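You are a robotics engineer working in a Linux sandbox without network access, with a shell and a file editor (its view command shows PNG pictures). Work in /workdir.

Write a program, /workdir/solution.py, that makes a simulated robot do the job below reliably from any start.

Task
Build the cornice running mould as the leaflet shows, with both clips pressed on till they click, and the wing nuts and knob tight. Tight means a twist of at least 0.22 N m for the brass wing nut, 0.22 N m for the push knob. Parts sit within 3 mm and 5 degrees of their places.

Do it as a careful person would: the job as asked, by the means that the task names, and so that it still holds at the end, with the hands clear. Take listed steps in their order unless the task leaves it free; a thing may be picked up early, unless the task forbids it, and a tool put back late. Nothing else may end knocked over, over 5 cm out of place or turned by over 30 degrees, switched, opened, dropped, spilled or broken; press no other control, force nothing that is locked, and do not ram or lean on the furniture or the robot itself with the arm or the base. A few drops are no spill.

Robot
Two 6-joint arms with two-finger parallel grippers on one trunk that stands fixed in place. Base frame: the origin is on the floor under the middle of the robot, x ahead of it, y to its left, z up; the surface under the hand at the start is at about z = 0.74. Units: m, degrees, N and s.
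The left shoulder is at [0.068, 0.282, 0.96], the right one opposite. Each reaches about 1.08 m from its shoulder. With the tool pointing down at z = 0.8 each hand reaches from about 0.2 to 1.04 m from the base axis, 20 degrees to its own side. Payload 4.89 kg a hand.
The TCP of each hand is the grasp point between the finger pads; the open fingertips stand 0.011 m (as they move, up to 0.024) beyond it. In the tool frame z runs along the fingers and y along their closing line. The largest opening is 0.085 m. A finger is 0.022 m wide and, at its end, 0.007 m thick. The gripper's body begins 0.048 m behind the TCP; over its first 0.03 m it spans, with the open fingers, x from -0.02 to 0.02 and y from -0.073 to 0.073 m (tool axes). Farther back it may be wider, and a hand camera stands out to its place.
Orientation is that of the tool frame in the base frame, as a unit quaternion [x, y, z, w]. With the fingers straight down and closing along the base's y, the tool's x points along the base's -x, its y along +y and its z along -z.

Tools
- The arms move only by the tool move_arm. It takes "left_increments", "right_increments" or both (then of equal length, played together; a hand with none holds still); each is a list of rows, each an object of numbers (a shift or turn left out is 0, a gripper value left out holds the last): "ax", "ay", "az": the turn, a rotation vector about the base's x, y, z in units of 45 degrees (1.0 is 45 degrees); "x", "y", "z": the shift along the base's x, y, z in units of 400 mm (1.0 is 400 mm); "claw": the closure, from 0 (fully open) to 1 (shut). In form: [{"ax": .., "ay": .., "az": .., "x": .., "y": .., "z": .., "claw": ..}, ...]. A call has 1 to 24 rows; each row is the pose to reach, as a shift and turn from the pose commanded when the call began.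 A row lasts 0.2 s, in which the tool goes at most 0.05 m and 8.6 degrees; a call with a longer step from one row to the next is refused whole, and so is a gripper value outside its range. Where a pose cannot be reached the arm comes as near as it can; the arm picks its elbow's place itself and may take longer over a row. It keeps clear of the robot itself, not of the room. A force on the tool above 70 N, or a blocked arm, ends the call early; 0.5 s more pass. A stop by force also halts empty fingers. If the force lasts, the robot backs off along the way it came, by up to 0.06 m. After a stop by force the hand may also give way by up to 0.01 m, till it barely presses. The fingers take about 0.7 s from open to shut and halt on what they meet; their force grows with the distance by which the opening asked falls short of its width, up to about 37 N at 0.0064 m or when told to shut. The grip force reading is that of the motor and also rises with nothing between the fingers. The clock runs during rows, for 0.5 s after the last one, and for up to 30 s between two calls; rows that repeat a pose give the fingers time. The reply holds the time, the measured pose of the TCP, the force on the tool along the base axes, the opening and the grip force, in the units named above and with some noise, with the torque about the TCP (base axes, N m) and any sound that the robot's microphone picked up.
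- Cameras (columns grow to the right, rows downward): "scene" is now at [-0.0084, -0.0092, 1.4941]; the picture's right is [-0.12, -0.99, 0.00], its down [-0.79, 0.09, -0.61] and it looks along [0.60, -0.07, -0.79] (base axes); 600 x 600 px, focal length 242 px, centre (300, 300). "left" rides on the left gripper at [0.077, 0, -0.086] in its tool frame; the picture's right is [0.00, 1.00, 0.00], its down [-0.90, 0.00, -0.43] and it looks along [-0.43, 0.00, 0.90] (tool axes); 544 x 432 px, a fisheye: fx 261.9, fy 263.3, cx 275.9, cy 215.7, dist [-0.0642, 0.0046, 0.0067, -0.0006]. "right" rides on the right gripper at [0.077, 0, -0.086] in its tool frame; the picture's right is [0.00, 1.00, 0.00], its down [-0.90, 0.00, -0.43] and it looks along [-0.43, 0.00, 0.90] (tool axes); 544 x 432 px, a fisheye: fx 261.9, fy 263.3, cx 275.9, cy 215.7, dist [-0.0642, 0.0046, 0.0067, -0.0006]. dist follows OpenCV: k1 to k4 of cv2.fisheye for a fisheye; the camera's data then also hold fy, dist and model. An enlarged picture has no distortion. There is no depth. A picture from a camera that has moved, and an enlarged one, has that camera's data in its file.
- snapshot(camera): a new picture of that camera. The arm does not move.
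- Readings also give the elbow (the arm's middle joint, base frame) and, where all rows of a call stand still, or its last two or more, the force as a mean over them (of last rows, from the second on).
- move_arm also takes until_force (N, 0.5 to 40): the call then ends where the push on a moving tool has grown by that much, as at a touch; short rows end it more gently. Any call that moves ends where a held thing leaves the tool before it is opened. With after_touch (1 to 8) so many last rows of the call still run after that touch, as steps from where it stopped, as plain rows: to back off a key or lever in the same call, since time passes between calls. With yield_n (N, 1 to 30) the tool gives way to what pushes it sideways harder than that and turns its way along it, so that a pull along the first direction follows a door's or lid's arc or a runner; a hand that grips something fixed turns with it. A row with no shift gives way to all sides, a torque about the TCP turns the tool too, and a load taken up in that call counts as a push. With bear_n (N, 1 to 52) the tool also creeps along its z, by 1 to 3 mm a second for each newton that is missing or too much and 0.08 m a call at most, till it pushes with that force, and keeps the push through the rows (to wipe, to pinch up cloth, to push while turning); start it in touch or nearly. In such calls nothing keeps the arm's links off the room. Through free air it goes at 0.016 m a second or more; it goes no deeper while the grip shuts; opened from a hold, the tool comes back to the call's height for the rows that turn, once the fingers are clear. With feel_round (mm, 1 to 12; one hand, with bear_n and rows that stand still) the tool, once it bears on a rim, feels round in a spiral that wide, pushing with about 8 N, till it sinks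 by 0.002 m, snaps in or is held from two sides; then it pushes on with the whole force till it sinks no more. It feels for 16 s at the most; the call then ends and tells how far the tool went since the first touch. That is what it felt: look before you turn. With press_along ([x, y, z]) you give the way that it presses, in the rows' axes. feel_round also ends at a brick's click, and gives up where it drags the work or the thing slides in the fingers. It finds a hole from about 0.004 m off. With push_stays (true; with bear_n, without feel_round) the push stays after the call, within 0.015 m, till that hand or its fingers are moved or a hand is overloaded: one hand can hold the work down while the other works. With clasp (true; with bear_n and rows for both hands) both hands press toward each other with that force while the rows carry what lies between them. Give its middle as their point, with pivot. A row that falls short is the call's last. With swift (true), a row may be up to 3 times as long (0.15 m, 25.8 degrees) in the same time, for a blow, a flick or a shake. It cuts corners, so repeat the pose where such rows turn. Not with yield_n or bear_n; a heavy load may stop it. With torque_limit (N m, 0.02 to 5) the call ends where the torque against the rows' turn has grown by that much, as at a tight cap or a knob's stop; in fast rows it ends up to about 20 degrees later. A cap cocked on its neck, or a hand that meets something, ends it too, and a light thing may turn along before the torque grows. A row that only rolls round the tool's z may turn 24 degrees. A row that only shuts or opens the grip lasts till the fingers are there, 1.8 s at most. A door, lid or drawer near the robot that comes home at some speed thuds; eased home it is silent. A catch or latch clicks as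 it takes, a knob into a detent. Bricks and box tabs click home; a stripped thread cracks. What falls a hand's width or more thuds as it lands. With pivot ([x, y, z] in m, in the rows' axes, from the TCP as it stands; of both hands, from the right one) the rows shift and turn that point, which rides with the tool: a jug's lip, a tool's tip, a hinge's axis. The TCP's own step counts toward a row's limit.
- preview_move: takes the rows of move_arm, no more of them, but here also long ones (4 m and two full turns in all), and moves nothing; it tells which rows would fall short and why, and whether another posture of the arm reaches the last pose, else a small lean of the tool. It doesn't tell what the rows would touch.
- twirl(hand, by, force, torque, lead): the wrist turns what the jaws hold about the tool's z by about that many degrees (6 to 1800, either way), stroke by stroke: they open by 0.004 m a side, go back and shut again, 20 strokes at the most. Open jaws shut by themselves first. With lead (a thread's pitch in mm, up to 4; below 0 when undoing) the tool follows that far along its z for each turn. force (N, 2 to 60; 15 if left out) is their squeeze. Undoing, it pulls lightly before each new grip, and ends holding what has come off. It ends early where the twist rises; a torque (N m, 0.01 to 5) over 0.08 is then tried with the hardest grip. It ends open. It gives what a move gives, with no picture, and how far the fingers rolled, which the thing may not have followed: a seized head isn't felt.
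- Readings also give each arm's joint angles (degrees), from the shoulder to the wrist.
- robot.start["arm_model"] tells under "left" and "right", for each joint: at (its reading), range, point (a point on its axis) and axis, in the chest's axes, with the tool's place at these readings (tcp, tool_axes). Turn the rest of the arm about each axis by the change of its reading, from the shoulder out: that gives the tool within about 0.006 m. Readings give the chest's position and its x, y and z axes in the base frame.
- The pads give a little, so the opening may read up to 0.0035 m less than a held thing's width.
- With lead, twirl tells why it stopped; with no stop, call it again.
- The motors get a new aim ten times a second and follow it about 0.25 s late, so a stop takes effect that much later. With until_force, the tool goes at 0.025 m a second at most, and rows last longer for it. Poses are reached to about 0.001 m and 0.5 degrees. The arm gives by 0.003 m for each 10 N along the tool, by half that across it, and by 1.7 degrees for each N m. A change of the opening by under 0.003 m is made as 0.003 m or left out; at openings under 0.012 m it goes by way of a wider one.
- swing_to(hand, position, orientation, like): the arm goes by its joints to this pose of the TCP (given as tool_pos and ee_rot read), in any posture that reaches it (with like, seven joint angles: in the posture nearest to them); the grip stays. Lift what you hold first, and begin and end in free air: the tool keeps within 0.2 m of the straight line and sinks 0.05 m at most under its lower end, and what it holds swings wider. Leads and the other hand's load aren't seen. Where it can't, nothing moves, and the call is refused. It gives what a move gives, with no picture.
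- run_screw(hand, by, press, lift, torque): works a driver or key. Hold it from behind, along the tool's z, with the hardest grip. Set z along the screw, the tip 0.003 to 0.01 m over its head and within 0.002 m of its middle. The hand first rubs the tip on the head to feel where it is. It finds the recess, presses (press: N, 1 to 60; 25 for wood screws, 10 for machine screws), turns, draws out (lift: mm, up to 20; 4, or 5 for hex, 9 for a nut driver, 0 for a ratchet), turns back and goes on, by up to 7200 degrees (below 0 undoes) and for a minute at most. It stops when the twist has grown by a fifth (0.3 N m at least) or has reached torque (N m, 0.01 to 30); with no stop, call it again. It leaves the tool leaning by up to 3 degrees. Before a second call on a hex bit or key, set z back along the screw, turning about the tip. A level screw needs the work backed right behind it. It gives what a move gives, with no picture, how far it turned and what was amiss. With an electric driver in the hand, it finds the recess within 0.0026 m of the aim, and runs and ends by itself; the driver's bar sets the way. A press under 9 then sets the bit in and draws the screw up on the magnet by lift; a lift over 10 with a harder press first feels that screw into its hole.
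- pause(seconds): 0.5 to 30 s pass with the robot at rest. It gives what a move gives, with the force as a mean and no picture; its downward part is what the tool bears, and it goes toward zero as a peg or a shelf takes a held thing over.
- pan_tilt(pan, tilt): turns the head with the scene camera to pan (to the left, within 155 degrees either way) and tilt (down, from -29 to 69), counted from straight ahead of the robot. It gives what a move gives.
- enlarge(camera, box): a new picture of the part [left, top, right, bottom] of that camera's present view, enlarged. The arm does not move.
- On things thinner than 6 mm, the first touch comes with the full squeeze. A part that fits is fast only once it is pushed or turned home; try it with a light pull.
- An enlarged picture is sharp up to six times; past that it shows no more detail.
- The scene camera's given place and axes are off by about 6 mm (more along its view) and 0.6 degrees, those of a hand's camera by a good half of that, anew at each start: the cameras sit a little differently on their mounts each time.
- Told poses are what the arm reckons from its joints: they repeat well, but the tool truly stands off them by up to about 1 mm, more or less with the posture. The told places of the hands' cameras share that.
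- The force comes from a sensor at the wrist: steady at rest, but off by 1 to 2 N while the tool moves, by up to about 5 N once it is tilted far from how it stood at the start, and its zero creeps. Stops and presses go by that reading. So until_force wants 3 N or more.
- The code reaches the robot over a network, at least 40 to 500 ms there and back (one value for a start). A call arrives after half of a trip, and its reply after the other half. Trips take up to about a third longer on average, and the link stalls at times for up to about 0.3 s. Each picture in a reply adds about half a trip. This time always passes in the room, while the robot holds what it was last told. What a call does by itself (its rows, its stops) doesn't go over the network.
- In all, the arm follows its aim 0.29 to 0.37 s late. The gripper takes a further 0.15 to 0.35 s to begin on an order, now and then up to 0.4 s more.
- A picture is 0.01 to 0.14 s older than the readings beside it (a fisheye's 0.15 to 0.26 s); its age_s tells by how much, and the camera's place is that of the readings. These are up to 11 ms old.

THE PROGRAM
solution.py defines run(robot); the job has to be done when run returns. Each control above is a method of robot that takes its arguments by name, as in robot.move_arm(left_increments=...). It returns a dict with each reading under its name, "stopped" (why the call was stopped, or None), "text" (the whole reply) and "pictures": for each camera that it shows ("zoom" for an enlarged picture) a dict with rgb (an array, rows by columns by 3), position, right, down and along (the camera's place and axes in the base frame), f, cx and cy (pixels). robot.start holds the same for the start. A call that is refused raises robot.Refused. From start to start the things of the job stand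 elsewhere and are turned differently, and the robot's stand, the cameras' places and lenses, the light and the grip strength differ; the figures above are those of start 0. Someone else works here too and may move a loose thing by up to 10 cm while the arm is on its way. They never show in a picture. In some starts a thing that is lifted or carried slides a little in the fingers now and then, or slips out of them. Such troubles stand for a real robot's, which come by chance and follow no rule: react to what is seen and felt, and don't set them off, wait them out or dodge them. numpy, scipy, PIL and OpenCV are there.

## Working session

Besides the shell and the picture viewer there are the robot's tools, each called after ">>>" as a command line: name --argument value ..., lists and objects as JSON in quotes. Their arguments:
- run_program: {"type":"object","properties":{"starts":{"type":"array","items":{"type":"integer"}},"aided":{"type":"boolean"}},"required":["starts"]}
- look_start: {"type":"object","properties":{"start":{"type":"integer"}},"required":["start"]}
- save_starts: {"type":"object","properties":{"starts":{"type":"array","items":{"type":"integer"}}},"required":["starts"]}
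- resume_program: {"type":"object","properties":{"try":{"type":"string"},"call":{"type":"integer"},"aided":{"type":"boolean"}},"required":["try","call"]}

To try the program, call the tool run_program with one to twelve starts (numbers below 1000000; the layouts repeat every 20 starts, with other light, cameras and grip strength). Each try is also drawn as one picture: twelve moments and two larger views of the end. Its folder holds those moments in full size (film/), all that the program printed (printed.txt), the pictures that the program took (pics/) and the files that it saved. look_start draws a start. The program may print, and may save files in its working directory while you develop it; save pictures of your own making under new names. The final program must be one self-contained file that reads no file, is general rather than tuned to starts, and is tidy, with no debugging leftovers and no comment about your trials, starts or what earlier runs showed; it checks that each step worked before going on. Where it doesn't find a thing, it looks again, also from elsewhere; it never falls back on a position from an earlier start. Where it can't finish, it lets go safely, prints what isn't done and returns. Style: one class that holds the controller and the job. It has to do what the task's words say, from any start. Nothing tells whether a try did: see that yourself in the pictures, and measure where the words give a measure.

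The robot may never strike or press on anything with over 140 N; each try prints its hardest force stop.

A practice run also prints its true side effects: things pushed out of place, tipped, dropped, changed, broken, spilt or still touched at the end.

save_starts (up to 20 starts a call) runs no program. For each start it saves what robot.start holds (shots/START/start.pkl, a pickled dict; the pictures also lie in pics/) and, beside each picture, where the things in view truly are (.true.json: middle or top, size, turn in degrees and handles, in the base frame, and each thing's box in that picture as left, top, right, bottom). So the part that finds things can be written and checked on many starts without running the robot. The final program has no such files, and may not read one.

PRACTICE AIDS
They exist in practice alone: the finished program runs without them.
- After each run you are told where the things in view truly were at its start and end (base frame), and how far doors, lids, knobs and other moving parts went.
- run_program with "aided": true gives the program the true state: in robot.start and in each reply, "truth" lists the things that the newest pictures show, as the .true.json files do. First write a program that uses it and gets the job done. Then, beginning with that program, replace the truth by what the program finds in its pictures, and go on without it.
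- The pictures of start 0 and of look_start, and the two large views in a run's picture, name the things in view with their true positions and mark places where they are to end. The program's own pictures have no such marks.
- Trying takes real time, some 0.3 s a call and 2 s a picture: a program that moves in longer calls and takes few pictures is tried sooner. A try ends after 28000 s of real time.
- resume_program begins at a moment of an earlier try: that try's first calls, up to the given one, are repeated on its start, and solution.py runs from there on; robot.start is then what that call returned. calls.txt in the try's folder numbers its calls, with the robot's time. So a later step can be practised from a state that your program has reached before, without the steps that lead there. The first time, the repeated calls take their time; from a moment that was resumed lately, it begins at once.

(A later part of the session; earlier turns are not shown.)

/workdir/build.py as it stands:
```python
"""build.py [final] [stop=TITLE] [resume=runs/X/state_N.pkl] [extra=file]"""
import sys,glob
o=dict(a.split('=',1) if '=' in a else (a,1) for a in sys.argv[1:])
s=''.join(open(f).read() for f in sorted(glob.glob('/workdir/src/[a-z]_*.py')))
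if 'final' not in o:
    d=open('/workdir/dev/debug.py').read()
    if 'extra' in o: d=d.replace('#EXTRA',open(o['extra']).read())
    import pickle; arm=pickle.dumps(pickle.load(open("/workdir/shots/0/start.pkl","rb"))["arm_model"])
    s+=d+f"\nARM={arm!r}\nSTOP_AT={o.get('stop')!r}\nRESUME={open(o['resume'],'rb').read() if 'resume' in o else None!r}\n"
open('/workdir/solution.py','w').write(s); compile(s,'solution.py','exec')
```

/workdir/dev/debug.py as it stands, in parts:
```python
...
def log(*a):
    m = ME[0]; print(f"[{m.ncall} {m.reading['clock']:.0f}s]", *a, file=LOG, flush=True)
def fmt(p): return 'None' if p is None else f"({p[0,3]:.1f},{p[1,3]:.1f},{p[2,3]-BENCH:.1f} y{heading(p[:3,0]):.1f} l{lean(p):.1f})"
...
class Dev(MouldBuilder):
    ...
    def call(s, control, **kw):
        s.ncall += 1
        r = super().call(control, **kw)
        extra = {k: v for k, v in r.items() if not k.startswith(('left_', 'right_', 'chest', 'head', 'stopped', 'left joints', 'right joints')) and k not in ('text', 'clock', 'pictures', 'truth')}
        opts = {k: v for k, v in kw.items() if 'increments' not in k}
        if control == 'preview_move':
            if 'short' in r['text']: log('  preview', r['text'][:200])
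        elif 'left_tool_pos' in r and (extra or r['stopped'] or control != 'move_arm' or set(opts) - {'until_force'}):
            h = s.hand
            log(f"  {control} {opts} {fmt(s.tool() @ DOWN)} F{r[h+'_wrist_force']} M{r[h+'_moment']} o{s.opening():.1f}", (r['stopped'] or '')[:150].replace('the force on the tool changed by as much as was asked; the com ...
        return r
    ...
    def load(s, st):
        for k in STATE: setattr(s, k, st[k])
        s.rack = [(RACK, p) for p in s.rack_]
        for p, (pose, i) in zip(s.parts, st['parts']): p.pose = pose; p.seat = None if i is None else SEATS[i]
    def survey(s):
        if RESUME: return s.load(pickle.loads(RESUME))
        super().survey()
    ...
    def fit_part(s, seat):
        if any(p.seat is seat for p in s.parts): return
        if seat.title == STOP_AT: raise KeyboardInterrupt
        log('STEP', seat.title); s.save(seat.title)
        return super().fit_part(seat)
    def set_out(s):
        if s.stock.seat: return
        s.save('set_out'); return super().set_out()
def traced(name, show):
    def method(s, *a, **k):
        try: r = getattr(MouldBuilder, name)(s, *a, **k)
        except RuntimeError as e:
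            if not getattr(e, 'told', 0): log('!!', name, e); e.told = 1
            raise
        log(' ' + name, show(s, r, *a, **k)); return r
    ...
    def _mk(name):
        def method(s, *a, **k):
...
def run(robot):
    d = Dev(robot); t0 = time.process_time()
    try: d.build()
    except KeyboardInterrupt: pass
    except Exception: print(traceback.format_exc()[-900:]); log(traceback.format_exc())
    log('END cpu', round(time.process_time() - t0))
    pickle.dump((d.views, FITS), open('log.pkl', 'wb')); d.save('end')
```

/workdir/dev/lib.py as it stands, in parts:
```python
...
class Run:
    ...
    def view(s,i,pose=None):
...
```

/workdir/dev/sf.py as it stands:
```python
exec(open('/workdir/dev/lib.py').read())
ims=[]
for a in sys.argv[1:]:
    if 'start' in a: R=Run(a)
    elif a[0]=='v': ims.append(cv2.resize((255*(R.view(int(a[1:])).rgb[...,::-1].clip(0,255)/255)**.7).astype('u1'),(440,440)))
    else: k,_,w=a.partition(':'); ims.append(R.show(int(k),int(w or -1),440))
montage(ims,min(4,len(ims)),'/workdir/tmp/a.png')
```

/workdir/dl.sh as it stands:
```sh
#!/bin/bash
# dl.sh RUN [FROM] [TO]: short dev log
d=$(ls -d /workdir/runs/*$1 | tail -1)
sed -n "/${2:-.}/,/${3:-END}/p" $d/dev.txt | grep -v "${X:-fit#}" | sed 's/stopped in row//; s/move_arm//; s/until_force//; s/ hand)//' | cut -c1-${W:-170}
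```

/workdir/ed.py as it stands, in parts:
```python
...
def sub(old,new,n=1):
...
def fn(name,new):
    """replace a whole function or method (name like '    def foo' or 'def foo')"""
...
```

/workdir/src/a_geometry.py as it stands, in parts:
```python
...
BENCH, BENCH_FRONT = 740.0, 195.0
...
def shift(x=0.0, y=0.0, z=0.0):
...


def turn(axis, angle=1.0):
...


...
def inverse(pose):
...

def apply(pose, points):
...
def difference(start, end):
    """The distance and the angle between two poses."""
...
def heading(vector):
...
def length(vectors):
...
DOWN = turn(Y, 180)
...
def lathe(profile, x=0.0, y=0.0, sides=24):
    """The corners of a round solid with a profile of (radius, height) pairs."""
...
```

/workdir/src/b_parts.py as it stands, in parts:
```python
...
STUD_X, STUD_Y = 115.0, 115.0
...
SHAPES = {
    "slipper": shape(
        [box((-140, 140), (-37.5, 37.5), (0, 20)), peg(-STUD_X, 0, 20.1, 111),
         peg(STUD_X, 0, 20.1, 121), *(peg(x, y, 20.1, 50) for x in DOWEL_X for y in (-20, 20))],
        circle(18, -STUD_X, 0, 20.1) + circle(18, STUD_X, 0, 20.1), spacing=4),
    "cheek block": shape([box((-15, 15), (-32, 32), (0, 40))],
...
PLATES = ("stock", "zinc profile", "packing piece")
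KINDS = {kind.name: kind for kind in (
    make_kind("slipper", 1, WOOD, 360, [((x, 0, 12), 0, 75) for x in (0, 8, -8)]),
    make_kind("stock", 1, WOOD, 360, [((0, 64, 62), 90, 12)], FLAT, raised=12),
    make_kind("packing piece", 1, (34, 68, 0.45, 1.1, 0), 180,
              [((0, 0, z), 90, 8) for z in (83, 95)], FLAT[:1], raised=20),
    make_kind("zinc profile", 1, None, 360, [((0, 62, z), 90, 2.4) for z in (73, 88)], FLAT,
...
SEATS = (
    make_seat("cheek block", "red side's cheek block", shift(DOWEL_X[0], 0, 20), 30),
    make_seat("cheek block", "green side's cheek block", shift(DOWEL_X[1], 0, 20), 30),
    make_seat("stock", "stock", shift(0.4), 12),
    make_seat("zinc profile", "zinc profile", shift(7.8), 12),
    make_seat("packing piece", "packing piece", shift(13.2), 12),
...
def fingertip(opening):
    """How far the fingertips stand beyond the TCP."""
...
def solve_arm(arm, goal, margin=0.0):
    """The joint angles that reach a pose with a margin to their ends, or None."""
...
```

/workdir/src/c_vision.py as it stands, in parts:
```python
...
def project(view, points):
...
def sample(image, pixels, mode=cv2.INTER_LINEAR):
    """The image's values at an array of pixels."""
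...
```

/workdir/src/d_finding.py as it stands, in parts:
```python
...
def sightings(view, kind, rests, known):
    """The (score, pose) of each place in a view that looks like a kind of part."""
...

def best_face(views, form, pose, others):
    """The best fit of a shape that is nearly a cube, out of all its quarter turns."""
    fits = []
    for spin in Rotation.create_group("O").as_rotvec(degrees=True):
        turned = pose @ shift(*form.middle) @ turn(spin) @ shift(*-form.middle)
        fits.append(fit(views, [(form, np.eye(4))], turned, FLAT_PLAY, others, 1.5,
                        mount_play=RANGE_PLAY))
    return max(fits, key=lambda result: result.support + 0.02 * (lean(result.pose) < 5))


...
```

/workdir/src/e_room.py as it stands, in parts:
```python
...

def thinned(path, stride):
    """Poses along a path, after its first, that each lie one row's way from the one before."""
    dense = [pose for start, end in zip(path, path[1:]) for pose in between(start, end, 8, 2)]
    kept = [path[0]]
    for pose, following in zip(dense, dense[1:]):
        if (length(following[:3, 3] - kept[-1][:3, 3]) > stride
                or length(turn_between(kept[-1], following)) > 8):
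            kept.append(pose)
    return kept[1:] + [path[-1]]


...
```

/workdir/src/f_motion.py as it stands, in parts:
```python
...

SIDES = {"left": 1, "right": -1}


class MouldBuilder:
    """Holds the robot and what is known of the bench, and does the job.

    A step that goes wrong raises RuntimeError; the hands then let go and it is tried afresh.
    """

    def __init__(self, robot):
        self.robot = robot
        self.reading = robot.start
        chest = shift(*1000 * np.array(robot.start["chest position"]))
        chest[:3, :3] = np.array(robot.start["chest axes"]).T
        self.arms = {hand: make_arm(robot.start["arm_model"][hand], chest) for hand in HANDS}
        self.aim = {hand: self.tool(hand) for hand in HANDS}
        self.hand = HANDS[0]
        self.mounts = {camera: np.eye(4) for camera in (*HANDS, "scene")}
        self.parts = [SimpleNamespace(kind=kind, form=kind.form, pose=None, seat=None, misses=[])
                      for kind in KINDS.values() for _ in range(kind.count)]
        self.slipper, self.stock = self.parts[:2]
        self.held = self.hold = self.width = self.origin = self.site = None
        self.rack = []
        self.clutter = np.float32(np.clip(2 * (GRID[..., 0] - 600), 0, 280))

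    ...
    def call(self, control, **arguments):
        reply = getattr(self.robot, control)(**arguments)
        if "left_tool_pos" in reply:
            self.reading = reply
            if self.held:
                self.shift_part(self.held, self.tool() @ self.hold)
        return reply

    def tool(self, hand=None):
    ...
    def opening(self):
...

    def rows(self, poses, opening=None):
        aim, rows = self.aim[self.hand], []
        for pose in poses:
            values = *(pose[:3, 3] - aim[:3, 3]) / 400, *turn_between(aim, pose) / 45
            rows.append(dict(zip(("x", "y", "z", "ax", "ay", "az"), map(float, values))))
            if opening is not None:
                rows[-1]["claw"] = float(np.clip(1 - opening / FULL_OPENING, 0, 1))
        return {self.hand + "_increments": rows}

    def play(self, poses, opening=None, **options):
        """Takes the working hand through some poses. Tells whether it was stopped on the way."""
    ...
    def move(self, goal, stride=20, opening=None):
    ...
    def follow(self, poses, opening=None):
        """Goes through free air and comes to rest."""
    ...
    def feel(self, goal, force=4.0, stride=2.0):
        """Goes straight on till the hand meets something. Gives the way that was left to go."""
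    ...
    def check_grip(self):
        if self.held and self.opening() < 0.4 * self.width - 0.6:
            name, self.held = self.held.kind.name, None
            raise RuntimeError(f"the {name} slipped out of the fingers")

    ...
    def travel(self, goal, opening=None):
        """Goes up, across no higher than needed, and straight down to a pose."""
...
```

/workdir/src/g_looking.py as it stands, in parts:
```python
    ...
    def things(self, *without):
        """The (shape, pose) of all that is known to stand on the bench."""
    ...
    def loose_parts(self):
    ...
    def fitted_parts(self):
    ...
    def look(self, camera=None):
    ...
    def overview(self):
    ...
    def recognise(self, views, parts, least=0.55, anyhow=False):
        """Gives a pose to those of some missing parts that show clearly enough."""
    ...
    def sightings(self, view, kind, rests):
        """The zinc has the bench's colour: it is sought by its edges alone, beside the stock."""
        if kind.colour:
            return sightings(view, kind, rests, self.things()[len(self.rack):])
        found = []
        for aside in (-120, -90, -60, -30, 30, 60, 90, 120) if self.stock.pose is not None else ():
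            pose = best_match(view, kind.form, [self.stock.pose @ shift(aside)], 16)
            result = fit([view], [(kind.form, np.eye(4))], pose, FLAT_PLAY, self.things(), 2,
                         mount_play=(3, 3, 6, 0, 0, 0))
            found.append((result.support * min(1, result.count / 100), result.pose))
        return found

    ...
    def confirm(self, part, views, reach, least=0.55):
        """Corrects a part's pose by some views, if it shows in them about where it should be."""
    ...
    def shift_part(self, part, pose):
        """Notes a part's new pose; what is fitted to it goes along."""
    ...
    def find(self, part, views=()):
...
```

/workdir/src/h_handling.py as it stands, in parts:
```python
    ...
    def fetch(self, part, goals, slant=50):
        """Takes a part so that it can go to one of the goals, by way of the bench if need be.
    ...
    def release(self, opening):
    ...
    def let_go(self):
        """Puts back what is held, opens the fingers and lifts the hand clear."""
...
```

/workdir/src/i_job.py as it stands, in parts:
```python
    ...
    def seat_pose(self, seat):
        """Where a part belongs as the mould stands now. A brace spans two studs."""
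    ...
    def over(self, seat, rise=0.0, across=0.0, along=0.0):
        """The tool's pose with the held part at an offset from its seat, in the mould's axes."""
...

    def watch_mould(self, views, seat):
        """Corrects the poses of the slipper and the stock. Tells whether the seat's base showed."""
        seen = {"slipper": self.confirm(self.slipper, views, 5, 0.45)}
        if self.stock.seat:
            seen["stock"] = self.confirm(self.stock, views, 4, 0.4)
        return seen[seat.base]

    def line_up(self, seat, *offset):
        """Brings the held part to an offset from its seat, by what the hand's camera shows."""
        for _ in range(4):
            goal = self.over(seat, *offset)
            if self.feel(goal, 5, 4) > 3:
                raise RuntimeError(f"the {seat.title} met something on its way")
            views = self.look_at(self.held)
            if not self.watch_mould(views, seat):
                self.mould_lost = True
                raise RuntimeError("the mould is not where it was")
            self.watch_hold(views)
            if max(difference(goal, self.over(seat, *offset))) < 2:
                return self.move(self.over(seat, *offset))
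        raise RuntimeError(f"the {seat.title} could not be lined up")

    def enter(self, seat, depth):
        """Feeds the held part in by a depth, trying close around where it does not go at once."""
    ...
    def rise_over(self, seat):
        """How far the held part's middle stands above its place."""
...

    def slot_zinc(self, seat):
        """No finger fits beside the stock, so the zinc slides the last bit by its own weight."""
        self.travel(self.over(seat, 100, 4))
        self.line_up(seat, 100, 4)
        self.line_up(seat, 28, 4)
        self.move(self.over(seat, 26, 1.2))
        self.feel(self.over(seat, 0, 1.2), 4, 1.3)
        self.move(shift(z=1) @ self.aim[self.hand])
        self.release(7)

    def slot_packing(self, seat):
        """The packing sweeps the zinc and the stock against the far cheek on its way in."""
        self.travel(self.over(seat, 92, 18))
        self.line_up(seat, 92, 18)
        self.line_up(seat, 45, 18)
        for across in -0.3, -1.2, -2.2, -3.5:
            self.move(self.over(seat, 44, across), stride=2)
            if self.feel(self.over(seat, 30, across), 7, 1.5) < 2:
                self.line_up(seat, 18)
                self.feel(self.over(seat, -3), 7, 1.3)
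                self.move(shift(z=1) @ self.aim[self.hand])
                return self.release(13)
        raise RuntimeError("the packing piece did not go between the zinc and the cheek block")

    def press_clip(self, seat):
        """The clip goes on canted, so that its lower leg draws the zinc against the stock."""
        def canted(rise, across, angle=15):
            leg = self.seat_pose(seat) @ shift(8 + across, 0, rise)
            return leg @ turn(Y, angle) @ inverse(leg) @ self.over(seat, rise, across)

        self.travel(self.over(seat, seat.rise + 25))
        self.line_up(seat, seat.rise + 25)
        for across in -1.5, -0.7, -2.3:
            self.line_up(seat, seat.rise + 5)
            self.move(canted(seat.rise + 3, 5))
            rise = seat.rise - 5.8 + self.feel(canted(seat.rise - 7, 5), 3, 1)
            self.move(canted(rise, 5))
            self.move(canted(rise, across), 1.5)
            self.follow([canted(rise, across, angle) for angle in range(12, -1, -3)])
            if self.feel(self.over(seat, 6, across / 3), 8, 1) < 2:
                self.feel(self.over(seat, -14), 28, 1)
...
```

```bash
cd /workdir && python3 - <<'EOF'
from ed import *
s=open('src/i_job.py').read()
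head=s[:s.index('    def slot_zinc')]
open('src/i_job.py','w').write(head+'''    def slot_zinc(self, seat):
        """No finger fits beside the stock, so the zinc slides the last bit by its own weight."""
        self.travel(self.over(seat, 100, 4))
        self.line_up(seat, 100, 4)
        self.line_up(seat, 28, 4)
        self.move(self.over(seat, 26, 1.2))
        self.feel(self.over(seat, 0, 1.2), 4, 1.3)
        self.move(shift(z=1) @ self.aim[self.hand])

    def slot_packing(self, seat):
        """The packing sweeps the zinc and the stock against the far cheek on its way in."""
        self.travel(self.over(seat, 92, 18))
        self.line_up(seat, 92, 18)
        self.line_up(seat, 45, 18)
        for across in -0.3, -1.2, -2.2, -3.5:
            self.move(self.over(seat, 44, across), stride=2)
            if self.feel(self.over(seat, 30, across), 7, 1.5) < 2:
                self.line_up(seat, 18)
                self.feel(self.over(seat, -3), 7, 1.3)
                return self.move(shift(z=1) @ self.aim[self.hand])
        raise RuntimeError("the packing piece did not go between the zinc and the cheek block")

    def press_clip(self, seat):
        """The clip goes on canted, so that its lower leg draws the zinc against the stock."""
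        def canted(rise, across, angle=15):
            leg = self.seat_pose(seat) @ shift(8 + across, 0, rise)
            return leg @ turn(Y, angle) @ inverse(leg) @ self.over(seat, rise, across)

        self.travel(self.over(seat, seat.rise + 25))
        self.line_up(seat, seat.rise + 25)
        self.sounds = ""
        for across in -1.5, -0.7, -2.3:
            self.line_up(seat, seat.rise + 5)
            self.move(canted(seat.rise + 3, 5))
            rise = seat.rise - 5.8 + self.feel(canted(seat.rise - 7, 5), 3, 1)
            self.move(canted(rise, 5))
            self.move(canted(rise, across), 1.5)
            self.follow([canted(rise, across, angle) for angle in range(12, -1, -3)])
            if self.feel(self.over(seat, rise - 6, across / 3), 8, 1) < 2:
                return self.feel(self.over(seat, -14), PRESS, 1)
            self.move(self.over(seat, seat.rise + 5, across))
        raise RuntimeError(f"the {seat.title} did not go on")

    def start_nut(self, seat):
        """Lets a nut or the knob down over the plain end of its stud, as far as the thread."""
        self.feel(self.over(seat, 0, *self.enter(seat, 5)), 4, 1.3)

    def place(self, seat):
        """Fetches a part and leaves it on its seat, with the fingers still round it."""
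        part = min((part for part in self.loose_parts() if part.kind.name == seat.name),
                   key=lambda part: np.inf if part.pose is None
                   else difference(part.pose, self.slipper.pose)[0])
        spins = KINDS["knob"].spins if seat.name == "wing nut" else part.kind.spins
        goal = shift(z=22 * (seat.name in PLATES[1:])) @ self.seat_pose(seat)
        end = self.fetch(part, lambda: [(0, goal @ spin) for spin in spins], slant=3)
        self.spin = inverse(goal) @ end.pose
        {"stock": self.slot_stock, "zinc profile": self.slot_zinc, "clip": self.press_clip,
         "packing piece": self.slot_packing, "wing nut": self.start_nut,
         "knob": self.start_nut}.get(seat.name, self.slip_on)(seat)
        self.release(self.width + 5 if seat.name in PLATES[1:] else end.opening)
        if seat.name not in NUTS:
            part.pose = self.seat_pose(seat) @ self.spin
        part.seat = seat
        return part

    # ------------------------------------------------------------------------ making fast

    def tamp(self, part, force):
        """Presses on a part with the shut fingertips. Gives how far it stands above its place."""
        top = apply(self.seat_pose(part.seat), Z * part.form.corners[:, 2].max())
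        touch = self.aim[self.hand].copy()
        touch[:3, 3] = top + Z * fingertip(0)
        self.travel(shift(z=35) @ touch)
        self.play([self.aim[self.hand]], 0)
        proud = self.feel(shift(z=15) @ touch, 5, 4) + 15
        if proud < 17:
            proud = self.feel(shift(z=-15) @ touch, force, 1.5) - 15
        self.move(shift(z=35) @ touch)
        self.release(50)
        return proud

    def settle_plate(self, part):
        proud = self.tamp(part, 6)
        if abs(proud) > SEATED:
            part.seat, part.pose = None, shift(z=proud) @ part.pose
            raise RuntimeError(f"the {part.kind.name} did not slide home")

    def snap_clip(self, part):
        """A clip that has not clicked between the fingers is pressed on its back."""
        if "snap" not in self.sounds:
            proud = self.tamp(part, PRESS + 8)
            if "snap" not in self.sounds and abs(proud) > SEATED:
                part.seat, part.pose = None, shift(z=proud) @ part.pose
                raise RuntimeError("the clip did not click")

    def tighten(self, part):
        """Runs a nut down by strokes of the wrist, till the full twist no longer turns it."""
        grip, repeat = part.pose @ inverse(self.hold), part.kind.repeat
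        yaw = heading(-grip[:3, 0]) + self.roll(grip)
        height = self.seat_pose(part.seat)[2, 3] + np.clip(self.hold[2, 3], *NUTS[part.kind.name])
        middle = shift(*part.pose[:2, 3], height) @ turn(Z, yaw) @ DOWN
        self.release(56)
        self.move(middle @ turn(Z, self.roll(self.tool())), 10)
        roll, snug = self.roll(grip), False
        for _ in range(28):
            start = (roll + STROKE) % repeat - STROKE
            self.follow([middle @ turn(Z, angle)
                         for angle in steps(self.roll(self.tool()), start, 22)])
            self.play([self.aim[self.hand]], 0)
            if self.opening() < 12:
                part.seat = part.pose = None
                raise RuntimeError(f"the {part.kind.name} came off its stud")
            stopped = self.play([middle @ turn(Z, angle) @ shift(z=LEAD * (angle - start) / 360)
                                 for angle in steps(start, STROKE, 2.5 if snug else 14)],
                                torque_limit=TWIST if snug else 0.12)
            roll = self.roll(self.tool())
            part.pose = part.pose @ turn(Z, (start - roll + STROKE) % repeat - STROKE)
            self.release(56)
            if stopped and snug and roll - start < 15:
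                part.pose[2, 3] = self.seat_pose(part.seat)[2, 3]
                return
            snug = stopped
        raise RuntimeError(f"the {part.seat.title} did not come tight")

    def inspect(self, part):
        """Lifts the hand off a fitted part and looks whether that has stayed in its place."""
        for roll in 0, -60 * np.sign(self.roll(self.tool())):
            self.move(shift(z=50) @ self.aim[self.hand] @ turn(Z, roll))
            views = [self.look()]
            self.watch_mould(views)
            if self.confirm(part, views, 2, 0.4):
                return
        pose, part.pose = part.pose, None
        if self.recognise(self.overview()[:3], [part], 0.62, anyhow=True):
            part.seat = None
            raise RuntimeError(f"the {part.kind.name} has not stayed in its place")
        part.pose = pose

    # ------------------------------------------------------------------------ the job

    def find_mould(self):
        """Looks for the slipper afresh; what is fitted to it has gone along."""
        was, self.slipper.pose = self.slipper.pose, None
        try:
            self.find(self.slipper)
        finally:
            pose, self.slipper.pose = self.slipper.pose, was
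        self.shift_part(self.slipper, pose)
        self.mould_lost = False

    def fit_part(self, seat):
        if self.mould_lost:
            self.find_mould()
        if not self.stock.seat and max(difference(self.slipper.pose, self.site)) > 12:
            self.set_out()
        part = next((part for part in self.parts if part.seat is seat), None) or self.place(seat)
        if seat.name in PLATES[1:]:
            self.settle_plate(part)
        elif seat.name == "clip":
            self.snap_clip(part)
        elif seat.name in NUTS:
            self.tighten(part)
        self.inspect(part)

    def attempt(self, step, *arguments):
        """Tries a step a few times. Tells whether it was done."""
        for _ in range(5):
            try:
                step(*arguments)
                return True
            except (RuntimeError, self.robot.Refused) as trouble:
                print(f"Setback: {trouble}.")
                self.let_go()
        return False

    def build(self):
        pending = list(SEATS)
        if self.attempt(self.survey) and self.attempt(self.set_out):
            while pending and self.attempt(self.fit_part, pending[0]):
                pending.pop(0)
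        self.attempt(self.stand_back)
        if pending:
            print("Not done:", ", ".join(seat.title for seat in pending))
        else:
            print("The mould is built.")


def run(robot):
    MouldBuilder(robot).build()
''')
fn("    def watch_mould",'''
    def watch_mould(self, views):
        """Corrects the poses of the slipper and the stock. Tells which of them showed."""
        return {"slipper": self.confirm(self.slipper, views, 5, 0.45),
                "stock": self.stock.seat and self.confirm(self.stock, views, 4, 0.4)}
''')
sub("if not self.watch_mould(views, seat):","if not self.watch_mould(views)[seat.base]:")
sub('''SIDES = {"left": 1, "right": -1}
''','''SIDES = {"left": 1, "right": -1}
DITHER = ((0, 0), (0, 0), (1.2, 0), (-1.2, 0), (0, 1.2), (0, -1.2))
SEATED = 1.8  # how far above its place a part may be felt and still count as home
PRESS = 28.0  # N, on a clip
TWIST = 0.33  # N m, on the wing nuts and the knob
STROKE = 155.0  # how far the wrist rolls to either side
LEAD = 2.0  # the hand's advance for a turn: the thread's pitch and a light push
NUTS = {"wing nut": (26.5, 27.5), "knob": (45, 50)}  # the TCP's heights over their seats
''')
sub('''        self.held = self.hold = self.width = self.origin = self.site = None
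        self.rack = []
''','''        self.held = self.hold = self.width = self.origin = self.spin = self.site = None
        self.rack, self.sounds, self.mould_lost = [], "", False
''')
sub('''        reply = getattr(self.robot, control)(**arguments)
''','''        reply = getattr(self.robot, control)(**arguments)
        self.sounds += str(reply.get("heard", ""))
''')
sub('''    def rows(self, poses''','''    def roll(self, pose):
        """How far the wrist is rolled from its middle in a pose, clockwise as seen from behind."""
        arm = self.arms[self.hand]
        angles = solve_arm(arm, pose, -10)
        return 0.0 if angles is None else angles[5] * np.sign(arm.axes[5] @ arm.tool[:3, 2])

    def rows(self, poses''')
sub('''            name, self.held = self.held.kind.name, None
            raise RuntimeError(f"the {name} slipped''','''            part, self.held.pose, self.held = self.held, None, None
            raise RuntimeError(f"the {part.kind.name} slipped''')
sub('''def thinned(''','''def steps(start, end, stride):
    """Evenly spaced numbers from one to another, without the first."""
    return np.linspace(start, end, int(abs(end - start) / stride) + 2)[1:]


def thinned(''')
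sub('''        if kind.colour:
            return sightings(view, kind, rests, self.things()[len(self.rack):])
''','''        if kind.name == "slipper":
            known = self.things(*self.fitted_parts())[len(self.rack):]
            return [(score, green_end_ahead(view, pose))
                    for score, pose in sightings(view, kind, rests, known)]
        if kind.colour:
            return sightings(view, kind, rests, self.things()[len(self.rack):])
''')
sub('''def best_face(''','''def green_end_ahead(view, pose):
    """The slipper's pose, turned round if its red and green discs show the other way about."""
    def redness(x):
        ring = project(view, apply(pose, lathe([(12, 20)], x)))
        red, green, _ = np.median(sample(view.rgb, ring), axis=0)
        return (red + 1) / (green + 1)

    return pose @ turn(Z, 180 * (redness(STUD_X) > redness(-STUD_X)))


def best_face(''')
# dev: truth check
sub('''    log('END cpu',''','''    try: judge(d)
    except Exception: log(traceback.format_exc())
    log('END cpu',''')
sub('''#EXTRA
''','''traced('tamp', lambda s, r, part, f: f"{part.kind.name} proud {r:.1f}")
traced('start_nut', lambda s, r, seat: f"rise {s.rise_over(seat):.1f} hold {s.hold[:3,3]}")
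for _n in ('tighten', 'inspect', 'place', 'settle_plate', 'snap_clip'): _mk(_n)
KIND = {'mould slipper':'slipper','cheek block':'cheek block','mould stock':'stock','zinc cornice profile':'zinc profile','packing piece':'packing piece','red pillar':'red pillar','green pillar':'green pillar','brace':'brace','saddle clip':'clip','brass wing nut':'wing nut','push knob':'knob'}
def judge(d):
    if 'truth' not in d.robot.start: return
    T = [t for t in d.robot.snapshot(camera='scene')['truth'] if t['name'] in KIND]
    P = [(KIND[t['name']], shift(*1000 * np.array(t['centre'])) @ turn(Z, t['yaw']), t['tilt']) for t in T]
    M = [p for n, p, _ in P if n == 'slipper'][0] @ shift(*-SHAPES['slipper'].middle); M[2, 3] = BENCH
    out = []
    for seat in SEATS:
        place = seat.place if seat.base == 'slipper' else SEATS[2].place @ seat.place
        if seat.name == 'brace': place = shift(place[0, 3] / 2, 57.5, place[2, 3]) @ turn(Z, -45 * np.sign(place[0, 3]))
        want = place @ shift(*SHAPES[seat.name].middle); rep = KINDS[seat.name].repeat
        c = [((inverse(M) @ p)[:3, 3] - want[:3, 3], heading((inverse(M @ want) @ p)[:3, 0]), t) for n, p, t in P if n == seat.name]
        if not c: out.append(f'{seat.title} unseen'); continue
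        e, y, t = min(c, key=lambda c: length(c[0])); y = 0 if seat.name in NUTS or not rep else (y + rep / 2) % rep - rep / 2
        log('TRUE', seat.title, e, f'yaw {y:.0f} tilt {t}')
        if length(e) > 2.2 or abs(y) > 3 or t > 3: out.append(f'{seat.title} {e} y{y:.0f} t{t}')
    print('JUDGE', '; '.join(out[:4]) or 'ok')
#EXTRA
''')
sub("        if any(p.seat is seat for p in s.parts): return\n","        if any(x is seat for x in getattr(s, 'had', ())): return\n")
sub("        for p, (pose, i) in zip(s.parts, st['parts']): p.pose = pose; p.seat = None if i is None else SEATS[i]\n","        for p, (pose, i) in zip(s.parts, st['parts']): p.pose = pose; p.seat = None if i is None else SEATS[i]\n        s.had = [p.seat for p in s.parts]\n")
sub('''.split("'s line")[0]''','''.split("'s line")[0].split(" by the amount asked")[0]''')
EOF
python3 - <<'EOF'
import pickle
s=pickle.load(open('/workdir/shots/0/start.pkl','rb'))
print(s['arm_model']['left']['range'], s['arm_model']['left']['axis'][-1], s['arm_model']['right']['axis'][-1])
import json,glob
print(open(glob.glob('/workdir/shots/0/pics/*scene.true.json')[0]).read()[:500])
EOF
```

```text
[[-170.0, 170.0], [-95.0, 112.0], [0.0, 0.0], [2.0, 164.0], [-66.0, 273.0], [-170.0, 170.0], [-175.0, 175.0]] [-0.0003, 0.0002, 1.0] [-0.0008, 0.001, -1.0]
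{"time_s": 0.0, "things": [{"name": "mould slipper", "centre": [0.294, 0.014, 0.8], "size": [0.28, 0.075, 0.121], "yaw": 108.0, "tilt": 0, "foot_top_z": [0.74, 0.861], "box": [236, 336, 326, 396]}, {"name": "cheek block", "centre": [0.273, -0.335, 0.76], "size": [0.03, 0.064, 0.04], "yaw": 43.0, "tilt": 0, "foot_top_z": [0.74, 0.78], "box": [379, 346, 400, 370]}, {"name": "cheek block", "centre": [0.621, -0.211, 0.76], "size": [0.03, 0.064, 0.04], "yaw": -87.0, "tilt": 0, "foot_top_z": [0.74, 0.
```

```bash
cd /workdir && python3 - <<'EOF'
from ed import *
sub('''np.clip(self.hold[2, 3], *NUTS[part.kind.name])''','''NUTS[part.kind.name]''')
sub('''{"wing nut": (26.5, 27.5), "knob": (45, 50)}''','''{"wing nut": 27.8, "knob": 47.0}''')
sub('''turn(Z, (start - roll + STROKE) % repeat - STROKE)''','''turn(Z, start - roll)''')
EOF
python3 build.py
```

```text
(no output)
```

>>> run_program --starts '[4,23]' --aided true

```text
start 4: the program ran to its end; ended at 565 s after 415 calls; force stops 0; side effects: none; picture: runs/017_start4/film.png
truly, at the start (base frame, m): mould slipper middle [0.365, 0.053, 0.8], turned -92.0 degrees; cheek block middle [0.249, -0.12, 0.76], turned -90.0 degrees; cheek block middle [0.293, -0.264, 0.76], turned 79.0 degrees; mould stock middle [0.435, 0.26, 0.811], turned -90.0 degrees; zinc cornice profile middle [0.435, 0.32, 0.794], turned -90.0 degrees; packing piece middle [0.37, 0.38, 0.805], turned -90.0 degrees; red pillar middle [0.413, -0.242, 0.772], turned -149.0 degrees; brace middle [0.474, -0.094, 0.745], turned -89.0 degrees; green pillar middle [0.592, 0.037, 0.777], turned 128.0 degrees; brace middle [0.582, -0.094, 0.745], turned -102.0 degrees; saddle clip middle [0.528, 0.109, 0.751], turned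 82.0 degrees; saddle clip middle [0.529, 0.036, 0.751], turned -116.0 degrees; brass wing nut middle [0.27, 0.064, 0.75], turned 178.0 degrees; brass wing nut middle [0.233, -0.024, 0.75], turned 116.0 degrees; push knob middle [0.359, -0.192, 0.763], turned 113.0 degrees; running mould leaflet middle [0.745, 0.124, 0.873], turned -89.0 degrees
truly, at the end (base frame, m): mould slipper middle [0.36, 0.052, 0.8], turned -90.0 degrees; cheek block middle [0.246, -0.12, 0.76], turned -90.0 degrees; cheek block middle [0.293, -0.264, 0.76], turned 79.0 degrees; mould stock middle [0.435, 0.26, 0.811], turned -90.0 degrees; zinc cornice profile middle [0.435, 0.32, 0.794], turned -90.0 degrees; packing piece middle [0.37, 0.38, 0.805], turned -90.0 degrees; red pillar middle [0.413, -0.242, 0.772], turned -149.0 degrees; brace middle [0.502, -0.211, 0.745], turned -90.0 degrees; green pillar middle [0.592, 0.037, 0.777], turned 128.0 degrees; brace middle [0.582, -0.094, 0.745], turned -102.0 degrees; saddle clip middle [0.333, 0.101, 0.771], turned 48.0 degrees; saddle clip middle [0.585, 0.154, 0.751], turned -120.0 degrees; brass wing nut middle [0.27, 0.064, 0.75], turned 178.0 degrees; brass wing nut middle [0.233, -0.024, 0.75], turned 116.0 degrees; push knob middle [0.359, -0.192, 0.763], turned 113.0 degrees; running mould leaflet middle [0.745, 0.124, 0.873], turned -89.0 degrees
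Setback: the clip slipped out of the fingers.
Setback: the red side's cheek block did not go on.
Setback: the red side's cheek block did not go on.
Setback: the red side's cheek block did not go on.
Setback: the red side's cheek block did not go on.
Setback: the red side's cheek block did not go on.
Not done: red side's cheek block, green side's cheek block, stock, zinc profile, packing piece, inner clip, outer clip, red pillar, green pillar, red side's brace, green side's brace, red side's wing nut, green side's wing nut, knob
JUDGE red side's cheek block [ 193.4 -114.   -20. ] y0 t0; green side's cheek block [ 139.2 -114.   -20. ] y0 t0; stock [-208.4   10.    11.5] y0 t0; zinc profile [-275.8   10.    11.5] y0 t0

start 23: the program ran to its end; ended at 1541 s after 739 calls; force stops 0; side effects: none; picture: runs/017_start23/film.png
truly, at the start (base frame, m): mould slipper middle [0.287, 0.119, 0.8], turned -104.0 degrees; cheek block middle [0.457, 0.197, 0.76], turned -121.0 degrees; cheek block middle [0.474, -0.331, 0.76], turned 71.0 degrees; mould stock middle [0.435, 0.31, 0.811], turned -90.0 degrees; zinc cornice profile middle [0.435, 0.37, 0.794], turned -90.0 degrees; packing piece middle [0.37, 0.43, 0.805], turned -90.0 degrees; red pillar middle [0.553, -0.037, 0.772], turned 168.0 degrees; brace middle [0.46, -0.167, 0.745], turned 79.0 degrees; green pillar middle [0.581, -0.235, 0.777], turned 167.0 degrees; brace middle [0.571, -0.189, 0.745], turned -121.0 degrees; saddle clip middle [0.609, 0.194, 0.751], turned -68.0 degrees; saddle clip middle [0.524, 0.124, 0.751], turned -152.0 degrees; brass wing nut middle [0.314, -0.137, 0.75], turned 91.0 degrees; brass wing nut middle [0.456, 0.093, 0.75], turned 143.0 degrees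; push knob middle [0.295, -0.272, 0.763], turned -159.0 degrees; cornice middle [0.47, -0.41, 0.757], turned -6.0 degrees
truly, at the end (base frame, m): mould slipper middle [0.278, 0.0, 0.8], turned -90.0 degrees; cheek block middle [0.279, 0.022, 0.78], turned -90.0 degrees; cheek block middle [0.278, -0.033, 0.78], turned 90.0 degrees; mould stock middle [0.343, 0.001, 0.799], turned -90.0 degrees; zinc cornice profile middle [0.343, -0.007, 0.782], turned -90.0 degrees; packing piece middle [0.278, -0.014, 0.793], turned -89.0 degrees; red pillar middle [0.278, 0.115, 0.792], turned 142.0 degrees; brace middle [0.336, 0.058, 0.83], turned 135.0 degrees; green pillar middle [0.278, -0.115, 0.797], turned -163.0 degrees; brace middle [0.336, -0.056, 0.84], turned -135.0 degrees; saddle clip middle [0.446, 0.0, 0.822], turned -90.0 degrees; saddle clip middle [0.347, 0.0, 0.822], turned -90.0 degrees; brass wing nut middle [0.278, -0.115, 0.855], turned -55.0 degrees; brass wing nut middle [0.278, 0.115, 0.845], turned -174.0 degrees; push knob middle [0.393, 0.001, 0.868], turned -166.0 degrees; running mould leaflet middle [0.774, 0.087, 0.873], turned -91.0 degrees
Setback: the fingers did not close on the wing nut.
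Setback: the arm did not get through.
Setback: the arm did not get through.
The mould is built.
JUDGE ok
```

```bash
cd /workdir; X="fit#\|line_up\|plan\|TRUE" W=165 ./dl.sh 017_start23 "STEP red side's wing" | sed "s/'torque_limit': //" | awk '!/0.12}/ || /grew/' | head -60; echo; X="fit#\|line_up\|found\|mount" W=200 ./dl.sh 017_start4 . "did not go on" | head -24
```

```text
[474 886s] STEP red side's wing nut
[487 912s]  take wing nut True o41.7
[497 929s]  enter (0, 0)
[498 931s]    {'': 4} (280.8,114.2,131.3 y-59.0 l0.1) F[0.1, -1.1, 0.5] M[0.12, -0.02, 0.03] o42.0  5 (left: touch 
[498 931s]  start_nut rise 7.5 hold [ 0.1 -0.3 28.8]
[549 1068s]    {0.12} (280.5,114.0,122.1 y-69.9 l0.2) F[-0.3, -0.7, -0.4] M[0.11, -0.05, -0.15] o41.7  6 (left: the torque grew 
[553 1082s]    {0.33} (280.6,114.5,122.1 y55.9 l0.3) F[-0.2, -0.9, -0.1] M[0.16, -0.02, 0.07] o14.8  
[554 1088s]    {0.33} (280.7,113.8,122.1 y0.8 l0.1) F[0.2, -4.6, -0.3] M[0.12, -0.1, -0.03] o15.1  
[555 1092s]    {0.33} (280.8,114.1,122.0 y-13.4 l0.3) F[-0.9, -0.7, -0.3] M[0.09, -0.12, 0.1] o15.1  7 (left: the torque grew 
[559 1099s]    {0.33} (280.6,114.0,122.9 y-17.4 l0.2) F[-0.9, -1.1, -0.1] M[0.11, -0.11, 0.06] o14.8  3 (left: the torque grew 
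[564 1107s] STEP green side's wing nut
[578 1136s]  take wing nut True o42.0
[588 1152s]  enter (0, 0)
[589 1154s]    {'': 4} (280.2,-115.3,141.2 y61.8 l0.3) F[1.0, 0.7, -0.1] M[-0.08, 0.12, -0.04] o42.0  5 (right: touch 
[589 1154s]  start_nut rise 8.1 hold [ 0.3 -0.2 28.1]
[639 1293s]    {0.12} (280.3,-116.0,131.9 y-121.0 l0.0) F[1.6, 1.2, 0.3] M[-0.14, 0.23, -0.12] o42.0  13 (right: the torque grew 
[643 1306s]    {0.33} (280.1,-115.7,132.9 y5.2 l0.2) F[1.8, 0.0, 0.8] M[-0.11, 0.15, -0.03] o14.8  
[644 1313s]    {0.33} (280.4,-116.0,132.3 y-49.5 l0.3) F[-0.4, -1.9, 0.9] M[-0.18, 0.26, 0.05] o16.0  
[645 1317s]    {0.33} (279.9,-115.7,132.2 y-74.1 l0.1) F[0.4, 1.0, 0.1] M[-0.09, 0.15, 0.08] o15.1  11 (right: the torque grew 
[649 1327s]    {0.33} (280.1,-115.5,132.6 y100.9 l0.2) F[0.7, 1.1, -0.1] M[-0.1, 0.15, 0.17] o15.1  4 (right: the torque grew 
[652 1331s] STEP knob
[664 1351s]  take knob True o38.1
[669 1360s]    {'': 4} (336.3,-220.4,49.0 y44.6 l15.0) F[1.8, 0.8, -0.4] M[-0.08, 0.24, -0.03] o38.1  7 (right: touch 
[670 1362s]  put_down (334.0,-224.0,0.0 y30.0 l0.0)
[683 1382s]  take knob True o38.1
[693 1398s]  enter (0, 0)
[694 1400s]    {'': 4} (391.9,1.5,159.3 y45.5 l0.1) F[4.2, 1.1, -1.9] M[-0.13, 0.19, 0.0] o38.1  4 (right: touch 
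[694 1400s]  start_nut rise 7.7 hold [-0.8 -0.6 46.6]
[728 1516s]    {0.12} (392.8,1.5,151.6 y104.2 l0.4) F[1.3, 1.1, -0.5] M[-0.14, 0.15, -0.12] o38.1  7 (right: the torque grew 
[732 1526s]    {0.33} (393.0,1.4,151.9 y149.4 l0.3) F[1.7, 1.5, -0.5] M[-0.19, 0.26, -0.25] o37.6  7 (right: the torque grew 
[738 1540s] END cpu 64

[1 1s]   pan_tilt {'pan': 0, 'tilt': 60} (513.0,226.0,316.7 y0.0 l0.3) F[0.2, 0.0, 0.2] M[0.0, 0.02, 0.0] o85.3  
[33 68s]  choose_site (365.1,53.8,0.0 y-91.8 l0.0) ['brace', 'clip', 'clip']
[36 83s]  plan clip (529.4,37.2,0.0 y64.7 l0.0) -> left c4.8 w20.8 o43 (529.4,37.2,26.3 y-25.3 l0.0) (586.0,154.0,26.3 y-30.0 l0.0)
[42 88s]  take clip False o42.9
[44 88s]  plan clip (528.7,36.8,0.0 y64.0 l0.0) -> left c4.8 w20.8 o43 (528.7,36.8,26.3 y-26.0 l0.0) (586.0,154.0,26.3 y-30.0 l0.0)
[50 96s]  take clip False o42.9
[52 96s]  plan clip (528.9,36.7,0.0 y64.0 l0.0) -> left c4.8 w20.8 o43 (528.9,36.7,26.3 y-26.0 l0.0) (586.0,154.0,26.3 y-30.0 l0.0)
[62 112s]  take clip True o20.8
[67 120s]    {'': 4} (583.8,155.5,26.2 y-29.9 l2.7) F[-0.7, -0.8, 0.8] M[0.11, -0.09, 0.02] o20.8  9 (left: touch 
[68 121s]  put_down (586.0,154.0,0.0 y-120.0 l0.0)
[70 121s]  plan clip (528.2,109.8,0.0 y83.1 l0.0) -> left c5.2 w20.8 o43 (528.2,109.8,26.3 y-6.9 l0.0) (236.0,126.0,26.3 y-60.0 l0.0)
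[81 138s]  take clip True o20.8
[82 140s]    {} (284.2,112.7,62.4 y-51.1 l0.1) F[-0.5, -0.6, -0.1] M[0.09, -0.06, 0.01] o0.0  11 (left: the held thing left the tool; the commanded pose is now the measured one 
[82 140s] !! follow the clip slipped out of the fingers (284.2,112.7,62.4 y-51.1 l0.1) st axes: [[1.0, 0.0, -0.0001], [0.0, 1.0, 0.0], [0.0001, 0.0, 1.0]]
head pan, tilt: [-0.1, 59.9]
 11 (left: the held thing left the tool; the commanded pose is now the measured one
[84 144s]  choose_site (365.1,53.8,0.0 y-91.8 l0.0) ['brace']
[87 150s]  plan brace (474.0,-94.7,0.0 y91.5 l0.0) -> right c5.1 w24 o46 (474.0,-94.7,25.6 y91.5 l0.0) (502.0,-210.0,25.6 y90.0 l0.0)
[97 166s]  take brace True o23.9
[102 174s]    {'': 4} (502.2,-210.8,25.2 y90.2 l0.4) F[-0.1, -0.2, 0.9] M[0.04, 0.01, 0.01] o23.9  8 (right: touch 
[103 176s]  put_down (502.0,-210.0,0.0 y90.0 l0.0)
[103 176s] STEP red side's cheek block
[105 176s]  plan cheek block (249.1,-119.7,0.0 y89.4 l0.0) -> right c2.1 w30 o52 (249.1,-119.7,34.7 y-0.6 l0.0) (365.8,75.2,54.7 y-1.8 l0.0)
[116 193s]  take cheek block True o29.9
```

```bash
cd /workdir && python3 - <<'EOF'
from ed import *
sub('''s.reading['text'][-200:] if name == 'follow' else \'\'''','''fmt(a[0][-1] @ DOWN) if name == 'follow' else \'\'''')
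EOF
grep -v "fit#\|line_up" runs/017_start23/dev.txt | grep -B3 "!!" | cut -c1-330; grep "STEP" runs/017_start23/dev.txt | tr '\n' ' ' | sed 's/STEP//g'; grep "tamp\|push_home\|enter" runs/017_start23/dev.txt | cut -d']' -f2 | tr '\n' ' '
```

```text
[33 81s]   mount scene [ 4.7  3.7 -2.1] [ 0.2  0.2 -0. ]
[33 81s]  choose_site (280.0,0.0,0.0 y-90.0 l0.0) ['wing nut']
[36 98s]  plan wing nut (313.3,-137.8,0.0 y-89.7 l0.0) -> right c4.2 w16 o38 (313.3,-137.8,25.8 y90.3 l0.0) (362.0,-210.0,25.8 y30.0 l0.0)
[45 117s] !! take the fingers did not close on the wing nut
--
[262 509s]  take clip True o20.7
[276 531s]   move_arm {'until_force': 3} (349.2,-13.1,108.9 y-0.1 l15.6) F[-0.6, -0.8, 0.0] M[0.13, -0.1, 0.0] o20.7 stopped in row 10 (left hand): touch 
[281 544s]   move_arm {'until_force': 28.0} (349.6,-2.0,93.4 y1.0 l3.7) F[-1.3, 2.2, 24.6] M[0.09, 0.0, -0.06] o20.7  {'heard': 'snap'}
[283 548s] !! follow the arm did not get through (348.7,-1.1,133.7 y1.0 l3.2) ft joints allow a turn about the tool's z of: [210.0, -130.0]
--
[331 618s]  take clip True o21.3
[342 636s]   move_arm {'until_force': 3} (449.0,-13.6,108.5 y0.8 l14.9) F[-0.6, -1.0, 0.8] M[0.16, -0.1, 0.0] o21.3 stopped in row 10 (left hand): touch 
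[347 650s]   move_arm {'until_force': 28.0} (449.6,-1.3,94.6 y0.7 l0.4) F[-2.7, 1.2, 25.0] M[0.16, 0.03, -0.01] o20.7  {'heard': 'snap'}
[349 654s] !! follow the arm did not get through (449.2,-0.8,133.6 y0.7 l0.3) 379]
[93 198s]  red side's cheek block [122 251s]  green side's cheek block [150 302s]  stock [178 354s]  zinc profile [211 415s]  packing piece [250 488s]  inner clip [285 552s]  inner clip [287 554s]  outer clip [351 658s]  outer clip [353 660s]  red pillar [388 723s]  green pillar [419 791s]  red side's brace [447 839s]  green side's brace [474 886s]  red side's wing nut [564 1107s]  green side's wing nut [652 1331s]  knob   enter (0, 0)   push_home short -0.0   enter (0, 0)   push_home short 0.2   push_home short -0.1   tamp zinc profile proud 0.4   tamp packing piece proud 0.0   enter (0, 0)   push_home short 0.7   enter (0, 0)   push_home short 0.0   enter (0, 0)   push_home short -0.0   enter (0, 0)   push_home short -0.2   enter (0, 0)   enter (0, 0)   enter (0, 0) 
```

```bash
cd /workdir && grep "watch_hold clip\|watch_hold knob\|watch_hold wing\|measure knob" runs/017_start23/dev.txt | cut -c1-110 | awk 'NR<=8 || NR>16' | head -40; grep "plan knob" runs/017_start23/dev.txt
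```

```text
[70 156s]    fit#16 watch_hold wing nut s0.79/0.79 n113 d[ 0.2 -0.2  0. ] r[-0.   0.   0.4]
[70 156s]    fit#17 watch_hold wing nut s0.80/0.80 n113 d[-0.  -0.1  0.1] r[ 0.   0.1 -0.2]
[266 514s]    fit#104 watch_hold clip s0.61/0.55 n100 d[-1. -0. -0.] r[ 0.  0. -0.]
[266 514s]    fit#105 watch_hold clip s0.74/0.69 n104 d[ 0.2 -0.  -0.1] r[-0.   0.8  0. ]
[269 517s]    fit#108 watch_hold clip s0.77/0.66 n104 d[0.  0.2 0. ] r[-0.   0.   0.1]
[269 517s]    fit#109 watch_hold clip s0.78/0.66 n104 d[ 0.2  0.  -0.2] r[-0.   0.2  0. ]
[273 522s]    fit#112 watch_hold clip s0.76/0.70 n104 d[ 0.4 -0.   0. ] r[ 0. -0.  0.]
[273 522s]    fit#113 watch_hold clip s0.76/0.70 n104 d[ 0.2 -0.  -0.2] r[-0.   0.1  0. ]
[582 1140s]    fit#233 watch_hold wing nut s0.79/0.79 n270 d[-0.3 -0.3 -0. ] r[-0.  -0.   1.3]
[582 1140s]    fit#234 watch_hold wing nut s0.80/0.80 n270 d[-0. -0. -0.] r[-0. -0. -0.]
[586 1146s]    fit#237 watch_hold wing nut s0.75/0.75 n270 d[0.5 0.1 0. ] r[-0.  -0.   0.1]
[586 1146s]    fit#238 watch_hold wing nut s0.76/0.76 n268 d[-0. -0.  0.] r[-0.  -0.1 -0. ]
[660 1340s]    fit#242 measure knob s0.77/0.74 n508 d[-0.5 -0.1  0.7] r[-0.2  0.2  0.4]
[660 1340s]    fit#243 measure knob s0.77/0.73 n508 d[-0. -0.  0.] r[-0.  0.  0.]
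[660 1340s]    fit#244 measure knob s0.76/0.73 n508 d[0.1 0.2 0. ] r[-0.  0.  0.]
[666 1353s]    fit#245 watch_hold knob s0.82/0.82 n102 d[-0.2 -0.4 -0. ] r[-0.  0. -0.]
[666 1353s]    fit#246 watch_hold knob s0.85/0.85 n103 d[ 0.1 -0.1 -0.1] r[-0.  0. -0.]
[679 1371s]    fit#247 measure knob s0.77/0.74 n586 d[-0.2  0.1  0.8] r[ 0.   0.  -0.2]
[679 1371s]    fit#248 measure knob s0.77/0.74 n586 d[-0. -0.  0.] r[-0.  0. -0.]
[679 1371s]    fit#249 measure knob s0.76/0.74 n586 d[0.2 0.3 0. ] r[-0.   0.  -0.1]
[687 1387s]    fit#252 watch_hold knob s0.71/0.67 n256 d[-0.1 -0.3 -0. ] r[ 0. -0.  0.]
[687 1387s]    fit#253 watch_hold knob s0.77/0.76 n262 d[-0.  -0.   0.1] r[ 0.  0. -0.]
[691 1393s]    fit#256 watch_hold knob s0.70/0.63 n262 d[-0.  -0.2 -0. ] r[ 0.   0.1 -0. ]
[691 1393s]    fit#257 watch_hold knob s0.76/0.74 n262 d[ 0. -0. -0.] r[ 0.  0. -0.]
[652 1331s]  plan knob (294.9,-272.8,0.0 y20.2 l0.0) -> None
[654 1331s]  plan knob (294.9,-272.8,0.0 y20.2 l0.0) -> right c5.0 w36.7 o59 (298.5,-270.2,48.7 y35.2 l15.0) (337.2,-220.8,48.7 y45.0 l15.0)
[672 1362s]  plan knob (334.0,-224.0,0.0 y30.0 l0.0) -> right c1.5 w36.7 o59 (334.0,-224.0,46.0 y45.0 l0.0) (391.3,2.6,151.0 y45.6 l0.0)
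```

```bash
cd /workdir && grep "measure clip\|watch_hold clip" runs/017_start23/dev.txt | cut -c1-110 | sed -n '1,3p;10,16p'; python3 dev/sf.py 017_start23 104 105 99:1 99:3
```

```text
[258 497s]    fit#98 measure clip s0.73/0.68 n534 d[-0.5  0.6 -0.1] r[ 0.6 -0.  -0.2]
[258 497s]    fit#99 measure clip s0.73/0.68 n534 d[-0.  0.  0.] r[ 0.  0. -0.]
[258 497s]    fit#100 measure clip s0.74/0.69 n534 d[-0. -0.  0.] r[ 0.   0.  -0.2]
[295 564s]    fit#117 measure clip s0.48/0.33 n534 d[-0.2  0.5  0.8] r[4.1 1.  2.5]
[295 564s]    fit#118 measure clip s0.53/0.38 n540 d[-0.2 -0.2 -0.6] r[1.4 0.5 2.2]
[295 564s]    fit#119 measure clip s0.46/0.36 n539 d[ 0.9 -1.4  0. ] r[ 0.  -0.   2.1]
[303 575s]    fit#120 measure clip s0.72/0.65 n534 d[ 0.1  0.2 -0.8] r[ 0.1 -1.  -0.2]
[303 575s]    fit#121 measure clip s0.73/0.65 n530 d[ 0.1  0.  -0.1] r[ 0.1 -0.1 -0.2]
[303 575s]    fit#122 measure clip s0.71/0.61 n534 d[-0.6 -0.1  0. ] r[-0.   0.   0.5]
[311 585s]    fit#123 measure clip s0.71/0.60 n534 d[-0.4 -0.2  0.7] r[-0.7  0.7 -0.8]
```

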